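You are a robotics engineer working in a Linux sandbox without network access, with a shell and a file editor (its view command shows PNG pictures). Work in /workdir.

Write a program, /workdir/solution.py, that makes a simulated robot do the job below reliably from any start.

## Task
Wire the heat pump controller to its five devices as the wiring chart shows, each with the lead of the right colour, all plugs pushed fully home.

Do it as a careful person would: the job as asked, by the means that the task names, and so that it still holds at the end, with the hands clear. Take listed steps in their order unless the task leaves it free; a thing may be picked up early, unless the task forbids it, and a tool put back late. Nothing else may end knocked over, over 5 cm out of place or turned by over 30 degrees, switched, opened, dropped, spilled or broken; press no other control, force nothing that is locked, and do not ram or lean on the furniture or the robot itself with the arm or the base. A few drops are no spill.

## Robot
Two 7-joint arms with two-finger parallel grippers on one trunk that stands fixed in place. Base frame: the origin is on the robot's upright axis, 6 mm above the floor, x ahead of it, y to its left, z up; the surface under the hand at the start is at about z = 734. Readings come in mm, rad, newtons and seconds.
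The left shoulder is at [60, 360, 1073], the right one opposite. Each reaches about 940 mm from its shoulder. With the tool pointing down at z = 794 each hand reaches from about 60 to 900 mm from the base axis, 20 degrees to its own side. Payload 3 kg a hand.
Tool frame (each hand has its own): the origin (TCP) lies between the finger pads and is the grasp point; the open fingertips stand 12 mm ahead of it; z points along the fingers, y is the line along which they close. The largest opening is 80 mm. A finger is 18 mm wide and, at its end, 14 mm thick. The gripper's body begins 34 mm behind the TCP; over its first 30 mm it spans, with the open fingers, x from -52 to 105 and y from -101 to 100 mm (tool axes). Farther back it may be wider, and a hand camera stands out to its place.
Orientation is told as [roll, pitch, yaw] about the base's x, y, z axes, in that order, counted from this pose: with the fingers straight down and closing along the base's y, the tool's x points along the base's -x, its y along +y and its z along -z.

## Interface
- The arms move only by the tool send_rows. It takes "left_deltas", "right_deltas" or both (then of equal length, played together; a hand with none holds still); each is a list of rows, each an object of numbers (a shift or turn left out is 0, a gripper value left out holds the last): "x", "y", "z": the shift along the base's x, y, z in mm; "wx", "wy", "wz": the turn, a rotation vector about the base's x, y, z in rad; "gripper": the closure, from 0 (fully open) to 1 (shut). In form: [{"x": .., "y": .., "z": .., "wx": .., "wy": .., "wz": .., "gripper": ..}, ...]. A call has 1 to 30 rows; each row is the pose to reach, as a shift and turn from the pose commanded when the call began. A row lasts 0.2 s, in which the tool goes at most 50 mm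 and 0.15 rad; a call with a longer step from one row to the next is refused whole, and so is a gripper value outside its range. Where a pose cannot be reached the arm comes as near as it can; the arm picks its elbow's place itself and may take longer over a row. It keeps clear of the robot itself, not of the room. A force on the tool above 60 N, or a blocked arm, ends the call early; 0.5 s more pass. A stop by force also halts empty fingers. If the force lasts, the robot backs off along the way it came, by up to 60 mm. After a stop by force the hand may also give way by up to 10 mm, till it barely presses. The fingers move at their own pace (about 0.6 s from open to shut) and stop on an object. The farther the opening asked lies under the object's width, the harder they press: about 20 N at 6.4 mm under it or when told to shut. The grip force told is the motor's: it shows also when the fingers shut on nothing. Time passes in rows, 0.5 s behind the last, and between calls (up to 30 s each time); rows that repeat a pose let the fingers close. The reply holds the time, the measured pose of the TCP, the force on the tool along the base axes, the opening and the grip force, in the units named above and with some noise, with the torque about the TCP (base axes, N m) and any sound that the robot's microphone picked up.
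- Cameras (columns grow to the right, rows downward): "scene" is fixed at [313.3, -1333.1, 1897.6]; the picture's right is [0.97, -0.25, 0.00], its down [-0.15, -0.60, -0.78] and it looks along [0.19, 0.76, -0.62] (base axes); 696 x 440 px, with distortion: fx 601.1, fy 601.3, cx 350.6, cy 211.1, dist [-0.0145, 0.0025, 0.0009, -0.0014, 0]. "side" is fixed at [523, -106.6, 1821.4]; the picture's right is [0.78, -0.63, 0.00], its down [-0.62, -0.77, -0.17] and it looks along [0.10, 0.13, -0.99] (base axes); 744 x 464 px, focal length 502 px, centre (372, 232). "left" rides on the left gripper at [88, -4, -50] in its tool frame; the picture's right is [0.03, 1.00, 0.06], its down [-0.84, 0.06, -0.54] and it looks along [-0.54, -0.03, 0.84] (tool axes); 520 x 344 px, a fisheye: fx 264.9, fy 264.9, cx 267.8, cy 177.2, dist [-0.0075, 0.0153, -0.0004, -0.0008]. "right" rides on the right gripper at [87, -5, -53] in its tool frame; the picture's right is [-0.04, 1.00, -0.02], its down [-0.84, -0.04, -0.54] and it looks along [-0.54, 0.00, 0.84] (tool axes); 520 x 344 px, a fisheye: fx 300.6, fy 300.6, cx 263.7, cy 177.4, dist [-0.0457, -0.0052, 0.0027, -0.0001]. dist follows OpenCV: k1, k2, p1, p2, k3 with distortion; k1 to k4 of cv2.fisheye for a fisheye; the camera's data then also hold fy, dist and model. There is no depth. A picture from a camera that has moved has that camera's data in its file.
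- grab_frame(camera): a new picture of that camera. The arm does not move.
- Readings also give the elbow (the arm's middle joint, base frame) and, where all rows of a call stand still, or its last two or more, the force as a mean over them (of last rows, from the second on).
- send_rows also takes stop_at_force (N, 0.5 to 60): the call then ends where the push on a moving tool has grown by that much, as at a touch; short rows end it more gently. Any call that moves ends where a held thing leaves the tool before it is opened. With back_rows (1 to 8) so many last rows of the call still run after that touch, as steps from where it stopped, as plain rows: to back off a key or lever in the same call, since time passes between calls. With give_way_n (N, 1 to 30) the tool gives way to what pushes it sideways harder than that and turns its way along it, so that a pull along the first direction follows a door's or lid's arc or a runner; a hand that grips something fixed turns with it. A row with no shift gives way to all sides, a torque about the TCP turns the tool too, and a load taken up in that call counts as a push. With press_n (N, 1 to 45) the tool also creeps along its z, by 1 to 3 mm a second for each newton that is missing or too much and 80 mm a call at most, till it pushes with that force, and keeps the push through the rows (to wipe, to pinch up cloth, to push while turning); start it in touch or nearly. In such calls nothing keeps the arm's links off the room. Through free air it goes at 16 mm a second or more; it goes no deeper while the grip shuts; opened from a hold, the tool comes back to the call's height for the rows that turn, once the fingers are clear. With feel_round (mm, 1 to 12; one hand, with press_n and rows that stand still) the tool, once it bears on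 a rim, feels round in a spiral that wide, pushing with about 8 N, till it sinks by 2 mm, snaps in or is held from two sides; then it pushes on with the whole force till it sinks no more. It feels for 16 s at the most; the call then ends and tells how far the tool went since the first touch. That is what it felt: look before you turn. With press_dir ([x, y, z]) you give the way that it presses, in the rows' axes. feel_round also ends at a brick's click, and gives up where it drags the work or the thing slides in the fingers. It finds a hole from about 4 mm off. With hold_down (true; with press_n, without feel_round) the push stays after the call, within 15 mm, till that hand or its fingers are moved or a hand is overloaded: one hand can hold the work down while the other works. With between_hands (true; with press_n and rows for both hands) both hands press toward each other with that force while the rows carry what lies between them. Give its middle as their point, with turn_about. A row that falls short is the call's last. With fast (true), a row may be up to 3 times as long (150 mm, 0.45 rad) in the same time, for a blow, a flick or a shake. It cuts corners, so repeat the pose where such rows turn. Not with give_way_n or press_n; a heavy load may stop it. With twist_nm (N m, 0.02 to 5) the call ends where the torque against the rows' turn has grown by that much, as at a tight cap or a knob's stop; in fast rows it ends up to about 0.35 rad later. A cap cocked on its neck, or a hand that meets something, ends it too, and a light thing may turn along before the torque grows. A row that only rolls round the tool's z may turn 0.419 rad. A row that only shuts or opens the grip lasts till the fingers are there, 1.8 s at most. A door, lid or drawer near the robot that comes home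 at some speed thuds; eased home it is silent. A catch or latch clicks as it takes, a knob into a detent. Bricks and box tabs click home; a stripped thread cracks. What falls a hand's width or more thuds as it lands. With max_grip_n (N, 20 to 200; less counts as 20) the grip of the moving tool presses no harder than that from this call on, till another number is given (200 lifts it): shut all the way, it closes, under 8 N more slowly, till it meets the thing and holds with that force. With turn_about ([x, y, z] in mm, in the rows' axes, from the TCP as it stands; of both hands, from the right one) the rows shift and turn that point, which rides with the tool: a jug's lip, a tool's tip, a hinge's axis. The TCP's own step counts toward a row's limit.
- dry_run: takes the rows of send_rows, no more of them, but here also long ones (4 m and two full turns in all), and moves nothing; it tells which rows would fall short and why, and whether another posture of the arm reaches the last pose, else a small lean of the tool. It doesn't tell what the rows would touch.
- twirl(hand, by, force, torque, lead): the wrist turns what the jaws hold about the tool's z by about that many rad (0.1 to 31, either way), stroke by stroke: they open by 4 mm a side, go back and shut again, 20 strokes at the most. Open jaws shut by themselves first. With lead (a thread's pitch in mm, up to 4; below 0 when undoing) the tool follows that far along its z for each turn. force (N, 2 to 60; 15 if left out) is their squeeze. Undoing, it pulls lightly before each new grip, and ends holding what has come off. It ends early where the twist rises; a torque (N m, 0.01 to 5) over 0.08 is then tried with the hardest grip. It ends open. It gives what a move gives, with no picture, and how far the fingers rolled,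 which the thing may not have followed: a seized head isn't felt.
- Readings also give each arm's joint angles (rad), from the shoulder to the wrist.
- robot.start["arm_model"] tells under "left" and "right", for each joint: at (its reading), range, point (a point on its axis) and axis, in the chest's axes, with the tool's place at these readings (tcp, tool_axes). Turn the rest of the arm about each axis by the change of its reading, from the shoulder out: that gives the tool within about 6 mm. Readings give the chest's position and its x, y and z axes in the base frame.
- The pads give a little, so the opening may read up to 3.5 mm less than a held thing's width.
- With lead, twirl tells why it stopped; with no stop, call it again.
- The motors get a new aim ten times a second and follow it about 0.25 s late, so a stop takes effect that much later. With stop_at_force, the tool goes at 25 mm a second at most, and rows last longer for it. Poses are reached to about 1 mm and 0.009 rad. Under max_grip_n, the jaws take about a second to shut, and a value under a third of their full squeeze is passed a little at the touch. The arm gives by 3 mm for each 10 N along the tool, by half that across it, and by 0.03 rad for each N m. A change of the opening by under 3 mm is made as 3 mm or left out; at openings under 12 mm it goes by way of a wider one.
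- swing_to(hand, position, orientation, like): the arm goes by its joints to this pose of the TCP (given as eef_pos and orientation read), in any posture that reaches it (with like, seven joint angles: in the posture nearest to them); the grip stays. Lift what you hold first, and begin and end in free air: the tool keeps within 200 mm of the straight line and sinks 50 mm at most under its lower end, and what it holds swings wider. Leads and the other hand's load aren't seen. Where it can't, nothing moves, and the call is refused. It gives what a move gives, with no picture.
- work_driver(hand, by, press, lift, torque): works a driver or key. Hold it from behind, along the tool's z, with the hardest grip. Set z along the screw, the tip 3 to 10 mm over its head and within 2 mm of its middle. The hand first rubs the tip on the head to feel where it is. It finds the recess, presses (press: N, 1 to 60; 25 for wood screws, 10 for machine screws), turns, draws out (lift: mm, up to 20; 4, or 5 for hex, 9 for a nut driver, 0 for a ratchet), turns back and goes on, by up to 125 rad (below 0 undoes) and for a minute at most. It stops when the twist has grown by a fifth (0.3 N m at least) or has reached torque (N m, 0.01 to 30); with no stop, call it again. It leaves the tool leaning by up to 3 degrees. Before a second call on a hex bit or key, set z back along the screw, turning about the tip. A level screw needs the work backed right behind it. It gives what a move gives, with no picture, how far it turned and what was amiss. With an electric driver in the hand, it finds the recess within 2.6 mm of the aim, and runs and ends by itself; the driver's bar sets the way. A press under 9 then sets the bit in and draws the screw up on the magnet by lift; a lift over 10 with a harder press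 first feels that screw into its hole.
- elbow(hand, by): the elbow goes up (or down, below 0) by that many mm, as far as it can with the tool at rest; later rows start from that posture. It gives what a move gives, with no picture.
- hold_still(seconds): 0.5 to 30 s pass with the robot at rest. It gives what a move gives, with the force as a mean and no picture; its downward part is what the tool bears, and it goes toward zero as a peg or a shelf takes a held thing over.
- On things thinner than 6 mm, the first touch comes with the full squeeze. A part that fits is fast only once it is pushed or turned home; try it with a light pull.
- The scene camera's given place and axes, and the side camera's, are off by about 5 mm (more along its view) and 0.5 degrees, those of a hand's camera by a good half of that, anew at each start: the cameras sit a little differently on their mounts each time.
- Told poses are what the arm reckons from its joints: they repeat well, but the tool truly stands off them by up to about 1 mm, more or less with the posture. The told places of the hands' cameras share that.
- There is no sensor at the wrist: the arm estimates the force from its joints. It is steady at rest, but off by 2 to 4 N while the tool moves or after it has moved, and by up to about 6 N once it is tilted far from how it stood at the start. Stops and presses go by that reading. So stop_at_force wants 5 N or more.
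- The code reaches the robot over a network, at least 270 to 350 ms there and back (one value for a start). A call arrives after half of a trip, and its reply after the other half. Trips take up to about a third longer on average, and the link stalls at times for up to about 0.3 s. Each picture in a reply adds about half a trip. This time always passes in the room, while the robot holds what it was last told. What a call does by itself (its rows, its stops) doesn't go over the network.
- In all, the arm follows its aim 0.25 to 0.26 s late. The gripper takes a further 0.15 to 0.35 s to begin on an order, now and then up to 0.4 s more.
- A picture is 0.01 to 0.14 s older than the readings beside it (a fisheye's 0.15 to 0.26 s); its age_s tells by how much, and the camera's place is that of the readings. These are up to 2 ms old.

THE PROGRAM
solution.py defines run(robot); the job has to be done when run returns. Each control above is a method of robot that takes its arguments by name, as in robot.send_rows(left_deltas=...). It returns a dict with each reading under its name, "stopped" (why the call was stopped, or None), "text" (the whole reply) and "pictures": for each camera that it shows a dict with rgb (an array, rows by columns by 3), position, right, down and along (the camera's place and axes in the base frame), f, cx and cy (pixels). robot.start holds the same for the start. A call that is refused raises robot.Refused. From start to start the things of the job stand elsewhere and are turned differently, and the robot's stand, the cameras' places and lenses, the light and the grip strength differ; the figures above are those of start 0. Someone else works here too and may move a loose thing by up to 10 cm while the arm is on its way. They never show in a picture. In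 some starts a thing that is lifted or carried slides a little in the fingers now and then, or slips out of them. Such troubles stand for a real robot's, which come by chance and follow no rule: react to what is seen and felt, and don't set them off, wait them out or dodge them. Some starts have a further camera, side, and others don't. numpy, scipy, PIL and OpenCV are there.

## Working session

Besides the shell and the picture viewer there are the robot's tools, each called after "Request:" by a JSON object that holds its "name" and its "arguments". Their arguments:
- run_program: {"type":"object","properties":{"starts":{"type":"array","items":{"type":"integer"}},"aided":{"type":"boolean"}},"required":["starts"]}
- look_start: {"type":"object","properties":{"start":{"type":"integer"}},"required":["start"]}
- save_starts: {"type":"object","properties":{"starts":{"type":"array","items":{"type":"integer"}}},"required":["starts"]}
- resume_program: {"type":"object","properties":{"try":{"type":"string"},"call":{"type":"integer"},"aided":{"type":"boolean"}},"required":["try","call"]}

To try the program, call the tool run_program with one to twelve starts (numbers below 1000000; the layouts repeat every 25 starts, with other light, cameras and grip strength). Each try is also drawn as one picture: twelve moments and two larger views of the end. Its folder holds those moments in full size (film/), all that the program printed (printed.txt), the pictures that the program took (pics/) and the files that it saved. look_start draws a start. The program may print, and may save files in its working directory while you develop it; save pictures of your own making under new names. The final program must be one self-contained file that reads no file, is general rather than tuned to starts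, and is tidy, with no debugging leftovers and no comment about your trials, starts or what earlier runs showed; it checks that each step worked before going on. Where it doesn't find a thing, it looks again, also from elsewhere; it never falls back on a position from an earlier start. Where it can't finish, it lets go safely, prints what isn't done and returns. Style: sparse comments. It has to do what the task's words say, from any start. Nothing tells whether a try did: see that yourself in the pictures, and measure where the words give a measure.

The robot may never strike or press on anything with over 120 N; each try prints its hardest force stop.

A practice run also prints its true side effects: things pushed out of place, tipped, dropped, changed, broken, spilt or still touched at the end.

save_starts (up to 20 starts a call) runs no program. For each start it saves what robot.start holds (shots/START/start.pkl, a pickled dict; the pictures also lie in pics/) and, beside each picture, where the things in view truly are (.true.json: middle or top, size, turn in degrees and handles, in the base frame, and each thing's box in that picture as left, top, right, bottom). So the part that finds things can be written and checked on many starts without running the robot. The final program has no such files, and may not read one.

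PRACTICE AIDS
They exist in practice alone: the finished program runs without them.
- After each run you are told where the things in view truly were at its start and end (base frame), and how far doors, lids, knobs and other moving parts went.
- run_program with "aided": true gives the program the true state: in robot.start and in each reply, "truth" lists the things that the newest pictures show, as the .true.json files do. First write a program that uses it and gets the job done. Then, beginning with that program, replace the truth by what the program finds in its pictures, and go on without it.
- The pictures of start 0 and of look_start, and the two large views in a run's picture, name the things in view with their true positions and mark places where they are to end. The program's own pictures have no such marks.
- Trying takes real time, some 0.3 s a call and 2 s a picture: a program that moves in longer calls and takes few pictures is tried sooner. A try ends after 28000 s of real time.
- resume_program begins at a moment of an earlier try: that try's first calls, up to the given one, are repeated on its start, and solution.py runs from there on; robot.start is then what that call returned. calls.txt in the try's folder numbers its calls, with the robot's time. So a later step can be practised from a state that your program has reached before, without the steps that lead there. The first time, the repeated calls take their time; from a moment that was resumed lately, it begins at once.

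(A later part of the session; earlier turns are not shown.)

```bash
cd /workdir && tools/build.sh debug && cat src/a_geom.py src/e_arms.py
```

```text
1681 solution.py
import collections
import contextlib
import copy
import functools
import itertools
import re

import cv2
import numpy as np
from scipy import ndimage
from scipy.optimize import least_squares, linear_sum_assignment
from scipy.sparse import coo_matrix
from scipy.sparse.csgraph import connected_components
from scipy.spatial import cKDTree
from scipy.spatial.transform import Rotation

HANDS = ("left", "right")
UP = np.array([0.0, 0.0, 1.0])
TOOL_DOWN = np.diag([-1.0, 1.0, -1.0])


def unit(v):
    v = np.asarray(v, float)
    return v / np.maximum(np.linalg.norm(v, axis=-1, keepdims=True), 1e-12)


def wrap(angle):
    return (angle + np.pi) % (2 * np.pi) - np.pi


def heading(v):
    return float(np.arctan2(v[1], v[0]))


def direction(yaw, rise=0.0):
    return np.array([np.cos(yaw) * np.cos(rise), np.sin(yaw) * np.cos(rise), np.sin(rise)])


def turn(rotvec):
    return Rotation.from_rotvec(rotvec).as_matrix()


def turn_between(start, end):
    return Rotation.from_matrix(end @ start.T).as_rotvec()


def tool_axes(roll, pitch, yaw):
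    return Rotation.from_euler("xyz", np.transpose([roll, pitch, yaw])).as_matrix() @ TOOL_DOWN


class View:
    """One picture with its camera model."""

    def __init__(self, picture):
        self.rgb = np.ascontiguousarray(picture["rgb"], dtype=np.uint8)
        self.height, self.width = self.rgb.shape[:2]
        self.pos = np.array(picture["position"], float)
        u, _, vt = np.linalg.svd(np.array([picture[k] for k in ("right", "down", "along")], float).T)
        self.axes = u @ vt
        self.focal = np.array([picture["f"], picture.get("fy", picture["f"])], float)
        self.centre = np.array([picture["cx"], picture["cy"]], float)
        self.fisheye = picture.get("model") == "fisheye"
        self.dist = np.array(picture.get("dist", np.zeros(5)), float)
        self.hand = self.tcp = self.tool = self.opening = self.rings = self.layers = None

    def remounted(self, mount):
        """The view with its camera shifted (mm, tool axes) and turned (mrad) on the hand."""
        view = copy.copy(self)
        view.pos, view.axes = self.pos + self.tool @ mount[:3], self.axes @ turn(mount[3:] / 1000)
        return view

    def _bend(self, theta):
        k, t2 = self.dist, theta * theta
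        return theta * (1 + t2 * (k[0] + t2 * (k[1] + t2 * (k[2] + t2 * k[3]))))

    def project(self, points):
        c = (np.asarray(points, float) - self.pos) @ self.axes
        if self.fisheye:
            r = np.maximum(np.hypot(c[..., 0], c[..., 1]), 1e-9)
            xy = c[..., :2] * (self._bend(np.minimum(np.arctan2(r, c[..., 2]), 1.5)) / r)[..., None]
        else:
            xy = c[..., :2] / np.maximum(c[..., 2:], 1e-3)
            r2 = np.minimum((xy ** 2).sum(-1, keepdims=True), 2.0)
            xy = xy * (1 + r2 * (self.dist[0] + r2 * self.dist[1]))
        return xy * self.focal + self.centre

    def rays(self, pixels):
        xy = (np.asarray(pixels, float) - self.centre) / self.focal
        r = np.maximum(np.linalg.norm(xy, axis=-1, keepdims=True), 1e-9)
        if self.fisheye:
            theta = r.copy()
            for _ in range(8):
                theta += r - self._bend(theta)
            c = np.concatenate([xy / r * np.sin(theta), np.cos(theta)], -1)
        else:
            xy = xy / (1 + r ** 2 * (self.dist[0] + r ** 2 * self.dist[1]))
            c = unit(np.concatenate([xy, np.ones_like(r)], -1))
        return c @ self.axes.T

    def on_plane(self, pixels, point, normal=UP):
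        d = self.rays(pixels)
        return self.pos + d * (((np.asarray(point) - self.pos) @ normal) / (d @ normal))[..., None]

    def sample(self, points, image=None):
        px = self.project(points).astype(np.float32)
        image = self.rgb if image is None else image
        return cv2.remap(image, px[..., 0], px[..., 1], cv2.INTER_LINEAR)


def grid(origin, right, down, xs, ys):
    return origin + np.asarray(xs)[None, :, None] * right + np.asarray(ys)[:, None, None] * down


def meet(origins, rays):
    """The point nearest to all rays."""
    across = np.eye(3) - rays[:, :, None] * rays[:, None, :]
    return np.linalg.solve(across.sum(0), np.einsum("nij,nj->i", across, origins))


# ---------------------------------------------------------------- arms

SIDE = {"left": 1, "right": -1}
OTHER = {"left": "right", "right": "left"}
FULL_OPENING = 80.0
POSE_TOLERANCE = np.repeat([1.5, 0.015], 3)


def pose(position, yaw=0.0, lean=0.0):
    """Position, roll, pitch and yaw; with a lean above 0 the fingers point forward."""
    return np.r_[position, 0.0, -lean, yaw]


def shifted(start, shift):
    return start + np.r_[shift, 0, 0, 0]


def rest_pose(hand):
    return pose([470, 480 * SIDE[hand], 1040])


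def reach(hand, poses):
    """The poses with their yaw brought into the wrist's range, and how many mm the arm has to spare."""
    poses = np.array(poses, float, ndmin=2)
    fingers = tool_axes(*poses[:, 3:].T)[:, :, 2]
    flange = poses[:, :3] - 207 * fingers - [60, 360 * SIDE[hand], 1073]
    wrist = flange - 88 * unit(flange - fingers * (flange * fingers).sum(1, keepdims=True))
    middle = np.arctan2(flange[:, 1], flange[:, 0]) - SIDE[hand] * np.pi / 4
    poses[:, 5] = middle + wrap(poses[:, 5] - middle)
    return poses, np.where(abs(poses[:, 5] - middle) < 2.76, 697 - np.linalg.norm(wrist, axis=1), -100)


def within_reach(hand, goal):
    for _ in range(40):
        if reach(hand, goal)[1][0] < 5:
            goal = shifted(goal, 5 * unit([-150, 360 * SIDE[hand] - goal[1], 0]))
    return goal


class Arms:
    """Moves the hands through absolute poses and takes pictures with their cameras."""

    def __init__(self, robot):
        self.robot = robot
        self.reply = robot.start
        self.aim = {hand: self.measured(hand, 0.0) for hand in HANDS}
        self.mounts = {hand: np.zeros(6) for hand in HANDS}
        self.sounds = []
        self.brackets = {}
        for hand in HANDS:
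            view = View(robot.grab_frame(camera=hand)["pictures"][hand])
            self.brackets[hand] = (view.axes.T @ tool_axes(*self.aim[hand][3:]),
                                   (self.aim[hand][:3] - view.pos) @ view.axes)

    def measured(self, hand, near_yaw=None):
        now = np.r_[self.reply[hand + "_eef_pos"], self.reply[hand + "_orientation"]].astype(float)
        near_yaw = self.aim[hand][5] if near_yaw is None else near_yaw
        now[5] = near_yaw + wrap(now[5] - near_yaw)
        return now

    def force(self, hand):
        return np.array(self.reply[hand + "_wrist_force"], float)

    def opening(self, hand):
        return float(self.reply[hand + "_grip_width"])

    def send(self, **arguments):
        self.reply = self.robot.send_rows(**arguments)
        self.sounds += re.findall("snap|pop", str(self.reply.get("heard")))

    def move(self, hand, *poses, **options):
        return self.move_together({hand: poses}, **options)

    def move_together(self, paths, opening=None, step=45.0, rest=1, touching=False, **options):
        """Runs each hand through its poses. Tells whether they got there unhindered."""
        tracks = {}
        for hand, poses in paths.items():
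            track, last = [], self.aim[hand]
            for goal in poses:
                change = goal - last
                count = int(max(np.linalg.norm(change[:3]) / step, np.linalg.norm(change[3:]) / 0.12)) + 1
                track += [last + change * (k + 1) / count for k in range(count)]
                last = goal
            tracks[hand] = track or [last]
        length = max(map(len, tracks.values())) + rest
        for first in range(0, length, 24):
            rows = {}
            for hand, track in tracks.items():
                part = [track[min(k, len(track) - 1)] for k in range(first, min(first + 24, length))]
                rows[hand + "_deltas"] = [self._row(self.aim[hand], goal, opening) for goal in part]
            self.send(**rows, **options)
            hindered = bool(self.reply["stopped"]) or "out of reach" in self.reply["text"]
            astray = False
            for hand, track in tracks.items():
                self.aim[hand] = track[min(first + 24, len(track)) - 1].copy()
                error = self.measured(hand) - self.aim[hand]
                close = np.linalg.norm(error[:3]) < 4.5 and np.linalg.norm(error[3:]) < 0.028
                astray |= hindered and not close
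                if hindered:
                    self.aim[hand] += error
                elif not touching and (close or np.linalg.norm(self.force(hand)) < 8):
                    self.aim[hand] += error * np.where(abs(error) > POSE_TOLERANCE, 1.0, 0.25)
            if self.reply["stopped"] or astray:
                return False
        return True

    def straighten(self, hand):
        """Brings an elbow that has wandered sideways back over the arm."""
        if abs(self.reply[hand + "_joint angles"][2]) > 0.55:
            rest, outward = rest_pose(hand), 0.28 * SIDE[hand]
            with contextlib.suppress(self.robot.Refused):
                self.reply = self.robot.swing_to(hand=hand, position=rest[:3].tolist(), orientation=rest[3:].tolist(),
                                                 like=[outward, -0.3, 0, 2.4, 0, 1.0, outward])
                self.aim[hand] = self.measured(hand, 0.0)
            note('  straightened', hand, self.reply[hand + "_joint angles"], self.reply["stopped"])

    def feel_for_hole(self, hand, way):
        self.send(**{hand + "_deltas": [{}] * 5}, press_n=12, press_dir=list(map(float, way)), feel_round=5)
        self.aim[hand] = self.measured(hand)

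    @staticmethod
    def _row(start, goal, opening):
        change = np.r_[goal[:3] - start[:3], turn_between(tool_axes(*start[3:]), tool_axes(*goal[3:]))]
        row = dict(zip(("x", "y", "z", "wx", "wy", "wz"), map(float, change)))
        if opening is not None:
            row["gripper"] = float(np.clip(1 - opening / FULL_OPENING, 0, 1))
        return row

    def look(self, hand):
        view = View(self.robot.grab_frame(camera=hand)["pictures"][hand])
        axes, offset = self.brackets[hand]
        view.hand, view.tool, view.tcp = hand, view.axes @ axes, view.pos + view.axes @ offset
        view.opening = self.opening(hand)
        return view.remounted(self.mounts[hand])

    def look_from(self, poses):
        paths = {hand: [within_reach(hand, goal)] for hand, goal in poses.items()}
        self.move_together(paths, opening=FULL_OPENING, rest=2)
        return [self.look(hand) for hand in poses]
```

```bash
cd /workdir && cat src/g_job.py
```

```text
# ---------------------------------------------------------------- the job

CARRY_HEIGHT = 240.0
SEATING_FORCE = 50.0
CORD_PULL = 25.0
PIN_LENGTH = 9.2
BUCKLED = 3.3
MOST_STEPS = 60


class Unfinished(Exception):
    """The job cannot be taken any further."""


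class Job:
    def __init__(self, robot):
        self.arms = Arms(robot)
        self.row = self.wiring = self.scene = None
        self.seated, self.seat_readings, self.setbacks = set(), {}, []

    def view_pairs(self, place, pairs):
        """Pictures from mirrored poses; while one hand is near the middle, the other keeps outside."""
        views = []
        for inner, outer in pairs:
            for near, far in (HANDS, HANDS[::-1])[:1 if inner == outer else 2]:
                views += self.arms.look_from({near: place(SIDE[near], *inner), far: place(SIDE[far], *outer)})
        return views

    def before_row(self, sign, gap, side, height, yaw, lean):
        return pose(self.row.point(gap, sign * side, height), self.row.yaw + sign * yaw, lean)

    def survey(self):
        """Finds the jacks and reads the chart, from other places again where that fails."""
        def in_room(sign, x, y, z, yaw, lean):
            return pose([x, sign * y, z], sign * yaw, lean)

        def gather(new):
            for view in new:
                view.rings = spot_rings(view)
            views.extend(new)
            return find_jacks(views)

        views = []
        for shift in (0, 35, -35):
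            earlier, wide = len(views), (560 + shift, 330, 1020, 0, 0.4)
            jacks = gather(self.view_pairs(in_room, [
                (wide, wide), ((590, 70 + shift, 1030, 0, 0.75), (610, 360 + shift, 960 + shift, -0.5, 0.3))]))
            if len(jacks) < 8:
                continue
            self.row = Row(jacks)
            jacks = gather(self.view_pairs(self.before_row, [
                ((130, 50 + shift, 160, 0.7, 0.3), (130, 340 + shift, 160, -0.7, 0.3)),
                ((120, 130 + shift, 150, -0.9, 0.2), (120, 280 + shift, 130, 0, 0.45)),
                ((80, 100 + shift, 130, 0, 0.05), (70, 300 + shift, 170, 0, -0.15))]))
            if len(jacks) < 10:
                continue
            mounts, jacks = calibrate(views, jacks)
            if len(jacks) == 10:
                self.row = Row(jacks)
                self.wiring = read_chart([view.remounted(mounts[view.hand]) for view in views[earlier:]], self.row)
            if self.wiring:
                self.arms.mounts = mounts
                return
        raise Unfinished("the chart could not be read" if len(jacks) == 10 else "the ten jacks were not found")

    def look_at_table(self, untouched, shift):
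        """Finds the leads; where a plug is missing, it looks from more places."""
        top, edge = (70, 230 + shift, 215, 0, -0.36), (235, 250 + shift, 200, 0, -0.1)
        usual = [(top, top), ((200, 100 - shift, 230, 0, 0.0), (135, 380, 220, 0, -0.15))]
        further = [(edge, edge), ((50, 50 + shift, 190, 0, -0.25), (130, 470 + shift, 200, -0.4, 0.0))]
        everything = len(self.row.jacks)
        before, views = len(self.scene.plugs) if self.scene else everything, []
        for pairs, enough in ((usual, everything), (further, before), (usual, 0)):
            views = views[-6:] + [classify(view, self.row) for view in self.view_pairs(self.before_row, pairs)]
            self.row.depth = self.row.depth or table_depth(views, self.row)
            self.scene = Scene(views, self.row, self.wiring, untouched)
            if len(self.scene.plugs) >= enough:
                break
        self.check_seats()

    def check_seats(self):
        """Keeps as seated what has not crept out, judged more strictly after a pop was heard and at the end."""
        strict = "pop" in self.arms.sounds or len(self.seated) == len(self.row.jacks)
        self.arms.sounds.clear()
        plugged = set(self.scene.plugged)
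        self.seat_readings = {jack: readings for jack, readings in self.seat_readings.items() if jack in plugged}
        self.seated = {jack for jack in self.seated & plugged if self.creep(jack) < (1.05 if strict else 2.4)}
        for jack in self.seated:
            self.seat_readings[jack].append(self.shortfall(jack))

    def shortfall(self, jack):
        """How far the pictures put a plug from home."""
        return (self.row.jacks[jack] - self.scene.plugged[jack].centre) @ self.row.normal - HOME_GAP * self.row.scale

    def creep(self, jack):
        return self.shortfall(jack) - np.median(self.seat_readings.get(jack) or 0.6)

    def mark_seated(self, jack, *readings):
        self.seated.add(jack)
        self.seat_readings[jack] = list(readings)

    def above(self, start, height, gap=-np.inf):
        """The pose brought to a height over the table, and at least so far from the faces."""
        back = max(gap - self.row.gap(start[:3]), 0)
        return shifted(start, (self.row.table + height - start[2]) * UP - back * self.row.normal)

    def height(self, hand):
        return self.arms.aim[hand][2] - self.row.table

    def still_there(self, step):
        """A last look from above the grip, in case the lead has been moved meanwhile."""
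        found_again = any(np.linalg.norm(failed.grip.point - step.grip.point) < 3 for failed in self.setbacks)
        if found_again or step.action == "push_home":
            return True
        view = classify(self.arms.look(step.grip.hand), self.row)
        if step.grip.length:
            path = self.scene.path(step.plug)
            stretch = path[np.linalg.norm(path - step.grip.point, axis=1) < 25]
            layer = view.layers[COLOURS.index(step.plug.colour)] + 1 - view.layers[SHOWN]
            return view.sample(stretch[None], cv2.dilate(layer, np.ones((5, 5)))).mean() > 0.45
        centres = step.plug.centre + np.array(list(itertools.product((-2, -1, 0, 1, 2), (-2, -1, 0, 1, 2), (0,))))
        scores = plug_scores([view], self.row, step.plug.colour, centres, np.tile(step.plug.axis, (len(centres), 1)))
        note('  pre-grasp score', scores.max().round(2), centres[scores.argmax()] - step.plug.centre)
        return scores.max() > 0.45 * step.plug.score

    def pick(self, step):
        arms, grip, hand, idle = self.arms, step.grip, step.grip.hand, OTHER[step.grip.hand]
        beside, height = shifted(grip.pose, grip.entry), grip.pose[2] - self.row.table
        way_in = [within_reach(hand, self.above(beside, 170, 115)), self.above(beside, max(height + 40, 115))]
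        if not arms.move_together({hand: way_in, idle: [rest_pose(idle)]}, opening=grip.opening, rest=2):
            return False
        arms.straighten(idle)
        if not self.still_there(step) or not arms.move(hand, self.above(beside, height + 30), step=13):
            return False
        across = [beside, beside] + 2 * [shifted(grip.pose, grip.entry[2] * UP)] if grip.entry.any() else []
        if not arms.move(hand, *across, grip.pose, step=5, rest=0, stop_at_force=18, touching=True):
            note('  touched early', arms.aim[hand][2] - grip.pose[2], arms.force(hand))
            if arms.aim[hand][2] > grip.pose[2] + 5:
                return False
        note('  down', arms.measured(hand) - grip.pose, arms.force(hand), arms.opening(hand))
        arms.move(hand, opening=0, rest=2, touching=True)
        note('  gripped', arms.opening(hand))
        if grip.length:
            return 0.5 < arms.opening(hand) < 11
        return abs(arms.opening(hand) - 13.3 * self.row.scale) < 2.2

    def way_across(self, step, goal, height):
        """The way up and across to above a goal, as near to the height as the lead's length allows."""
        lowest, way = max(step.grip.pose[2] - self.row.table + 30, 75), []
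        for corner in (self.arms.aim[step.grip.hand], goal):
            corner, top = self.above(corner, 0, 70 if height > 150 else 115), height
            for mate in self.scene.plugged.values():
                if mate.colour == step.plug.colour:
                    span = np.linalg.norm((corner[:3] - mate.centre + 30 * mate.axis)[:2])
                    top = min(top, 45 + np.sqrt(max((CORD_LENGTH - 70 - step.grip.length) ** 2 - span ** 2, 0)))
            way.append(within_reach(step.grip.hand, self.above(corner, max(top, lowest), 115 * (top < 110))))
        return [self.above(self.arms.aim[step.grip.hand], max(lowest, self.height(step.grip.hand)))] + way

    def carry(self, step, goal, height):
        """Carries high, to keep the cord off the other leads, and low if the cord is held back."""
        hand, plug = step.grip.hand, step.plug
        if np.linalg.norm(self.row.jacks - plug.centre - 24 * plug.axis, axis=1).min() < 10:
            self.arms.move(hand, shifted(self.arms.aim[hand], -15 * self.row.normal), step=5)
        return any(self.arms.move(hand, *self.way_across(step, goal, top), step=22, rest=0, stop_at_force=CORD_PULL)
                   for top in (height, 80))

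    def let_go(self, hand, opening):
        """Opens and draws back; a cord that has caught on a finger is tipped off it."""
        arms = self.arms
        arms.move(hand, opening=max(opening, arms.opening(hand) + 6), rest=2, touching=True)
        start, height = arms.aim[hand], self.height(hand)
        arms.move(hand, self.above(shifted(start, arms.measured(hand)[:3] - start[:3]), height + 8),
                  self.above(start, max(height + 20, 112), self.row.gap(start[:3]) + 8), step=22, rest=0)
        arms.move(hand, opening=FULL_OPENING, rest=2)
        slack, clear = (within_reach(hand, self.above(start, *place)) for place in ((160, 70), (225, 180)))
        way = []
        for roll, pitch in ((0, -0.6), (0.6, 0), (-0.6, 0), (0, 0.6), (0, 0)):
            if arms.move(hand, *way, clear, stop_at_force=18) or not arms.reply["stopped"]:
                break
            note('  caught')
            way = [slack, slack + [0, 0, 0, roll, pitch, 0], clear + [0, 0, 0, roll, pitch, 0]]

    def level_with(self, hand, gap, height):
        """The hand's pose at this gap and height, no farther along the row."""
        start = self.arms.aim[hand]
        return np.r_[self.row.point(gap, self.row.side(start[:3]), height), start[3:]]

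    def put_back(self, hand):
        """Lowers what the hand still holds onto the middle of the table."""
        arms, height = self.arms, self.height(hand)
        if arms.opening(hand) > 1 and height > 32:
            way = [self.level_with(hand, self.row.depth / 2, level) for level in (max(height, 75), 50)]
            arms.move(hand, *way, step=20, stop_at_force=CORD_PULL)
            arms.move(hand, self.above(arms.aim[hand], 20), step=5, stop_at_force=18, touching=True)

    def lift_clear(self, hand):
        """Lifts all of the held lead, and lets its other end come down on the open table."""
        places = (max(self.row.gap(self.arms.aim[hand][:3]), 60), 120), (100, 300), (100, CORD_LENGTH + 75), (100, 300)
        way = [within_reach(hand, self.level_with(hand, *place)) for place in places]
        self.arms.move(hand, *way, step=22, stop_at_force=CORD_PULL)

    def dangles(self, hand, colour):
        """Looks along the table's edge with the other hand."""
        arms, row, other = self.arms, self.row, OTHER[hand]
        side = row.side(arms.aim[hand][:3])
        lookout = pose(row.point(row.depth - 30, side + 290 * SIDE[other], 210), row.yaw, -0.2)
        view = classify(arms.look_from({other: lookout - [0, 0, 0, 0.45 * SIDE[other], 0, 0]})[0], row)
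        arms.move(other, rest_pose(other))
        return runs_over_edge(view, row, colour, side)

    def keep_on_table(self, hand, colour):
        """Lays a wholly loose lead afresh if its other end hangs over the edge, since the rest would follow."""
        for _ in range(3):
            if self.arms.opening(hand) < 1 or self.height(hand) > 40 or not self.dangles(hand, colour):
                return
            self.lift_clear(hand)
            self.put_back(hand)

    def lay_down(self, step):
        hand, length, target = step.grip.hand, step.grip.length, step.target
        ahead = step.grip.facing * length * direction(target[5])
        change = target - step.grip.pose
        height = min(max(length + 45, 50 + 0.5 * np.linalg.norm(change[:3]) + 70 * abs(change[5])), CARRY_HEIGHT)
        if not self.carry(step, shifted(target, 0.85 * ahead), height):
            return False
        way = [self.above(shifted(target, 0.8 * ahead), min(max(length + 10, 60), self.height(hand))),
               self.above(shifted(target, 0.25 * ahead), min(max(0.6 * length, 50), self.height(hand))), target]
        return self.arms.move(hand, *way, step=14)

    def haul_in(self, step):
        hand, start = step.grip.hand, self.arms.aim[step.grip.hand]
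        root = step.plug.centre - 25 * step.plug.axis
        radius = min(step.grip.length - 50, 220)
        outward = heading(start[:3] - root)
        way = [self.above(start, max(self.height(hand) + 20, 45))]
        for rise in (0.6, 1.2, np.pi / 2 + np.arcsin(min(45 / radius, 1)) * (step.grip.length < 280)):
            way.append(within_reach(hand, pose(root + radius * direction(outward, rise), start[5])))
        way.append(self.above(pose(root + radius * unit(way[-1][:3] + step.target[:3] - 2 * root), start[5]), 170, 90))
        return self.arms.move(hand, *way, self.above(step.target, 60), step.target, step=12, stop_at_force=CORD_PULL)

    def press_in(self, hand, home, heard, most):
        """Pushes on in short moves, giving way sideways, till the plug has snapped in and bears on its stop."""
        arms, normal, last_depth, afterwards = self.arms, self.row.normal, -np.inf, 0
        for _ in range(12):
            push, depth = self.push_on(hand), self.depth(hand, home)
            snapped = "snap" in arms.sounds[heard:]
            note('    at %.1f force %.1f' % (depth, push), arms.sounds[heard:], self.off_line(hand, home)[1:])
            if push > (SEATING_FORCE if snapped else most) or depth > 6 + 2 * snapped:
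                break
            if afterwards > 1 or afterwards and depth < last_depth + 0.7 or not snapped and self.buckled(hand, home):
                break
            aside = np.clip(0.25 * (arms.force(hand) + push * normal), -1.2, 1.2) * ramp(push, 2, 8)
            ahead = min((SEATING_FORCE + 5 - push) / 6, 3) * normal
            arms.move(hand, shifted(arms.aim[hand], aside + ahead), step=2, touching=True)
            last_depth, afterwards = depth, afterwards + snapped
        return "snap" in arms.sounds[heard:]

    def push_on(self, hand):
        return -self.arms.force(hand) @ self.row.normal

    def depth(self, hand, home):
        return (self.arms.measured(hand) - home)[:3] @ self.row.normal

    def off_line(self, hand, home):
        return (self.arms.measured(hand) - home)[:3] - self.depth(hand, home) * self.row.normal

    def buckled(self, hand, home):
        return np.linalg.norm(self.off_line(hand, home)) > BUCKLED

    def regrip(self, hand, home):
        """Lets a plug that binds half way in straighten itself, and takes it again."""
        self.arms.move(hand, shifted(home, (self.depth(hand, home) + 0.5) * self.row.normal), step=3, touching=True)
        for opening in (22, 0):
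            self.arms.move(hand, opening=opening, rest=2, touching=True)

    def line_up(self, hand, level, expected, seen, trust):
        """The pose that has the held plug home, and that pose shifted to bring a tilted plug's pin onto the jack."""
        offset = seen.centre - self.arms.measured(hand)[:3] - expected
        held = expected + offset * np.minimum(trust * (1 + 0.5 * ramp(abs(offset), 2, 4)), 1)
        marked, lean = ramp(abs(seen.axis[2]), 0.03, 0.07), -level[4]
        rise = seen.axis[2] * min(trust * (1 + 0.4 * marked), 1)
        leeway = min(lean - 0.14, (reach(hand, shifted(level, -held))[1][0] - 8) / 220)
        tilt = np.clip(rise * marked, lean - 0.45, max(leeway, 0))
        home = pose(level[:3] - turn(-tilt * self.row.right) @ held, level[5], lean - tilt)
        return home, shifted(home, (0.9 - 28 * (rise - tilt)) * UP)

    def insert(self, hand, home, aimed):
        """Brings the pin into the jack, by feel if it meets the rim, and presses. Tells whether it snapped in."""
        arms, normal, heard = self.arms, self.row.normal, len(self.arms.sounds)
        arms.move(hand, shifted(aimed, -16 * normal), step=5)
        arms.move(hand, shifted(aimed, -6 * normal), shifted(home, -3.5 * normal), step=2.5, touching=True)
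        entered = self.depth(hand, home) + PIN_LENGTH
        if self.push_on(hand) > 7 and entered < 2.2 and "snap" not in arms.sounds[heard:]:
            note('    missed', entered, arms.force(hand))
            arms.move(hand, shifted(aimed, (entered - PIN_LENGTH - 2) * normal), step=4)
            arms.feel_for_hole(hand, normal)
            home = shifted(home, self.off_line(hand, home))
        if self.press_in(hand, home, heard, 36):
            return True
        if self.buckled(hand, home) or not 3.5 - PIN_LENGTH < self.depth(hand, home) < 6:
            return False
        note('    regrip')
        self.regrip(hand, home)
        return self.press_in(hand, home, heard, SEATING_FORCE)

    def plug_in(self, step):
        """A plug that slides in the fingers part way in is left standing there, to be pushed home next."""
        arms, hand, row, grip, plug = self.arms, step.grip.hand, self.row, step.grip, step.plug
        level = pose(row.jacks[step.jack] - HOME_GAP * row.scale * row.normal, row.yaw, -grip.pose[4] - plug.rise)
        expected = tool_axes(*level[3:]) @ ((grip.point - grip.pose[:3]) @ tool_axes(*grip.pose[3:]) * [1, 0, 1])
        skew = wrap(grip.pose[5] - heading(plug.axis))
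        expected += ((plug.centre - grip.point) @ plug.axis + 0.5 + 9 * skew ** 2) * row.normal
        ready = shifted(level, -expected - 26 * row.normal)
        if not (self.carry(step, ready, CARRY_HEIGHT) and arms.move(hand, self.above(ready, 95, 60), step=20, rest=0)):
            return False
        doubts = sum(failed.plug.colour == plug.colour and failed.action == "plug_in" for failed in self.setbacks)
        for trust in (0.6, 1.0, 0.0):
            if not arms.move(hand, ready, step=10, rest=2) or arms.opening(hand) < 10:
                return False
            guess = Plug(plug.colour, arms.measured(hand)[:3] + expected, row.normal)
            seen = held_plug(arms.look(hand), row, guess)
            note('inhand %.2f' % seen.score, (seen.centre - guess.centre) @ np.c_[row.normal, -row.right, UP], np.degrees(seen.axis[2]).round(1), arms.force(hand))
            if seen.score < 0.5 - 0.04 * doubts or (seen.centre - guess.centre) @ row.normal > 9 + 2 * doubts:
                return False
            home, aimed = self.line_up(hand, level, expected, seen, trust * (seen.score > 0.6))
            if self.insert(hand, home, aimed):
                self.mark_seated(step.jack)
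                return True
            if self.depth(hand, home) > 6:
                if self.push_on(hand) > 10:
                    return True
                break
        arms.move(hand, shifted(home, -14 * row.normal), ready, step=10)
        return False

    def draw_out(self, step):
        """Unplugs a lead, lifts it clear and plugs it in again."""
        hand = step.grip.hand
        self.seated.discard(step.jack)
        self.arms.move(hand, shifted(self.arms.aim[hand], -25 * self.row.normal), step=5)
        self.lift_clear(hand)
        return self.plug_in(step)

    def push_home(self, step):
        """A plug is home if it snaps in, or bears on its stop where it sat before. One that stays stuck comes out."""
        arms, hand, normal, jack = self.arms, step.grip.hand, self.row.normal, step.jack
        home = shifted(step.grip.pose, (self.shortfall(jack) + 2.5) * normal)
        if self.press_in(hand, home, len(arms.sounds), SEATING_FORCE):
            self.mark_seated(jack)
        elif self.push_on(hand) > SEATING_FORCE - 8 and self.creep(jack) < (1.6 if jack in self.seat_readings else 0.2):
            self.mark_seated(jack, self.shortfall(jack))
        elif any(failed.action == "push_home" and failed.jack == jack for failed in self.setbacks):
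            arms.move(hand, step.grip.pose, shifted(step.grip.pose, -25 * normal), step=5)
            self.put_back(hand)
        return jack in self.seated

    def take(self, step):
        hand, colour = step.grip.hand, step.plug.colour
        picked = self.pick(step)
        done = picked and getattr(self, step.action)(step)
        if picked and not done and step.action != "push_home":
            self.put_back(hand)
        if picked and self.seated.isdisjoint(self.wiring[colour]):
            self.keep_on_table(hand, colour)
        self.let_go(hand, 20 if step.grip.length else 26)
        return done

    def wire_up(self):
        last, untouched, idle = None, [], 0
        for _ in range(MOST_STEPS):
            self.look_at_table(untouched, 25 * idle)
            unseated = set(self.scene.plugged) - self.seated
            step = Planner(self.row, self.wiring, self.scene, self.setbacks).next_step(unseated, last, idle > 0)
            note('scene', self, self.scene, step)
            if len(self.seated) == len(self.row.jacks):
                return
            idle = 0 if step else idle + 1
            if idle > 2:
                raise Unfinished("no plug that is still to go in can be found and gripped")
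            untouched = [plug for plug in self.scene.loose if not step or plug is not step.plug]
            last = step if step and self.take(step) else None
            note('  done' if last else '  FAILED')
            if last and last.jack is not None:
                self.setbacks = [earlier for earlier in self.setbacks if earlier.plug.colour != last.plug.colour]
            elif step:
                self.setbacks.append(step)
        raise Unfinished("too many steps went wrong")

    def withdraw(self):
        """Lays down whatever is still held, and takes the hands clear."""
        for hand in HANDS:
            with contextlib.suppress(self.arms.robot.Refused):
                if self.scene and self.arms.opening(hand) < 17:
                    self.put_back(hand)
                    self.let_go(hand, 26)
                self.arms.move(hand, rest_pose(hand))

    def report(self, reason):
        print("Not finished:", reason)
        for colour in COLOURS:
            missing = len(set(self.wiring[colour]) - self.seated) if self.wiring else 2
            if missing:
                print(f"The {colour} lead has {missing} of its plugs not home.")


def run(robot):
    job = Job(robot)
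    try:
        job.survey()
        job.wire_up()
        print("All ten plugs are home.")
    except (Unfinished, robot.Refused) as reason:
        job.report(reason)
    finally:
        job.withdraw()
```

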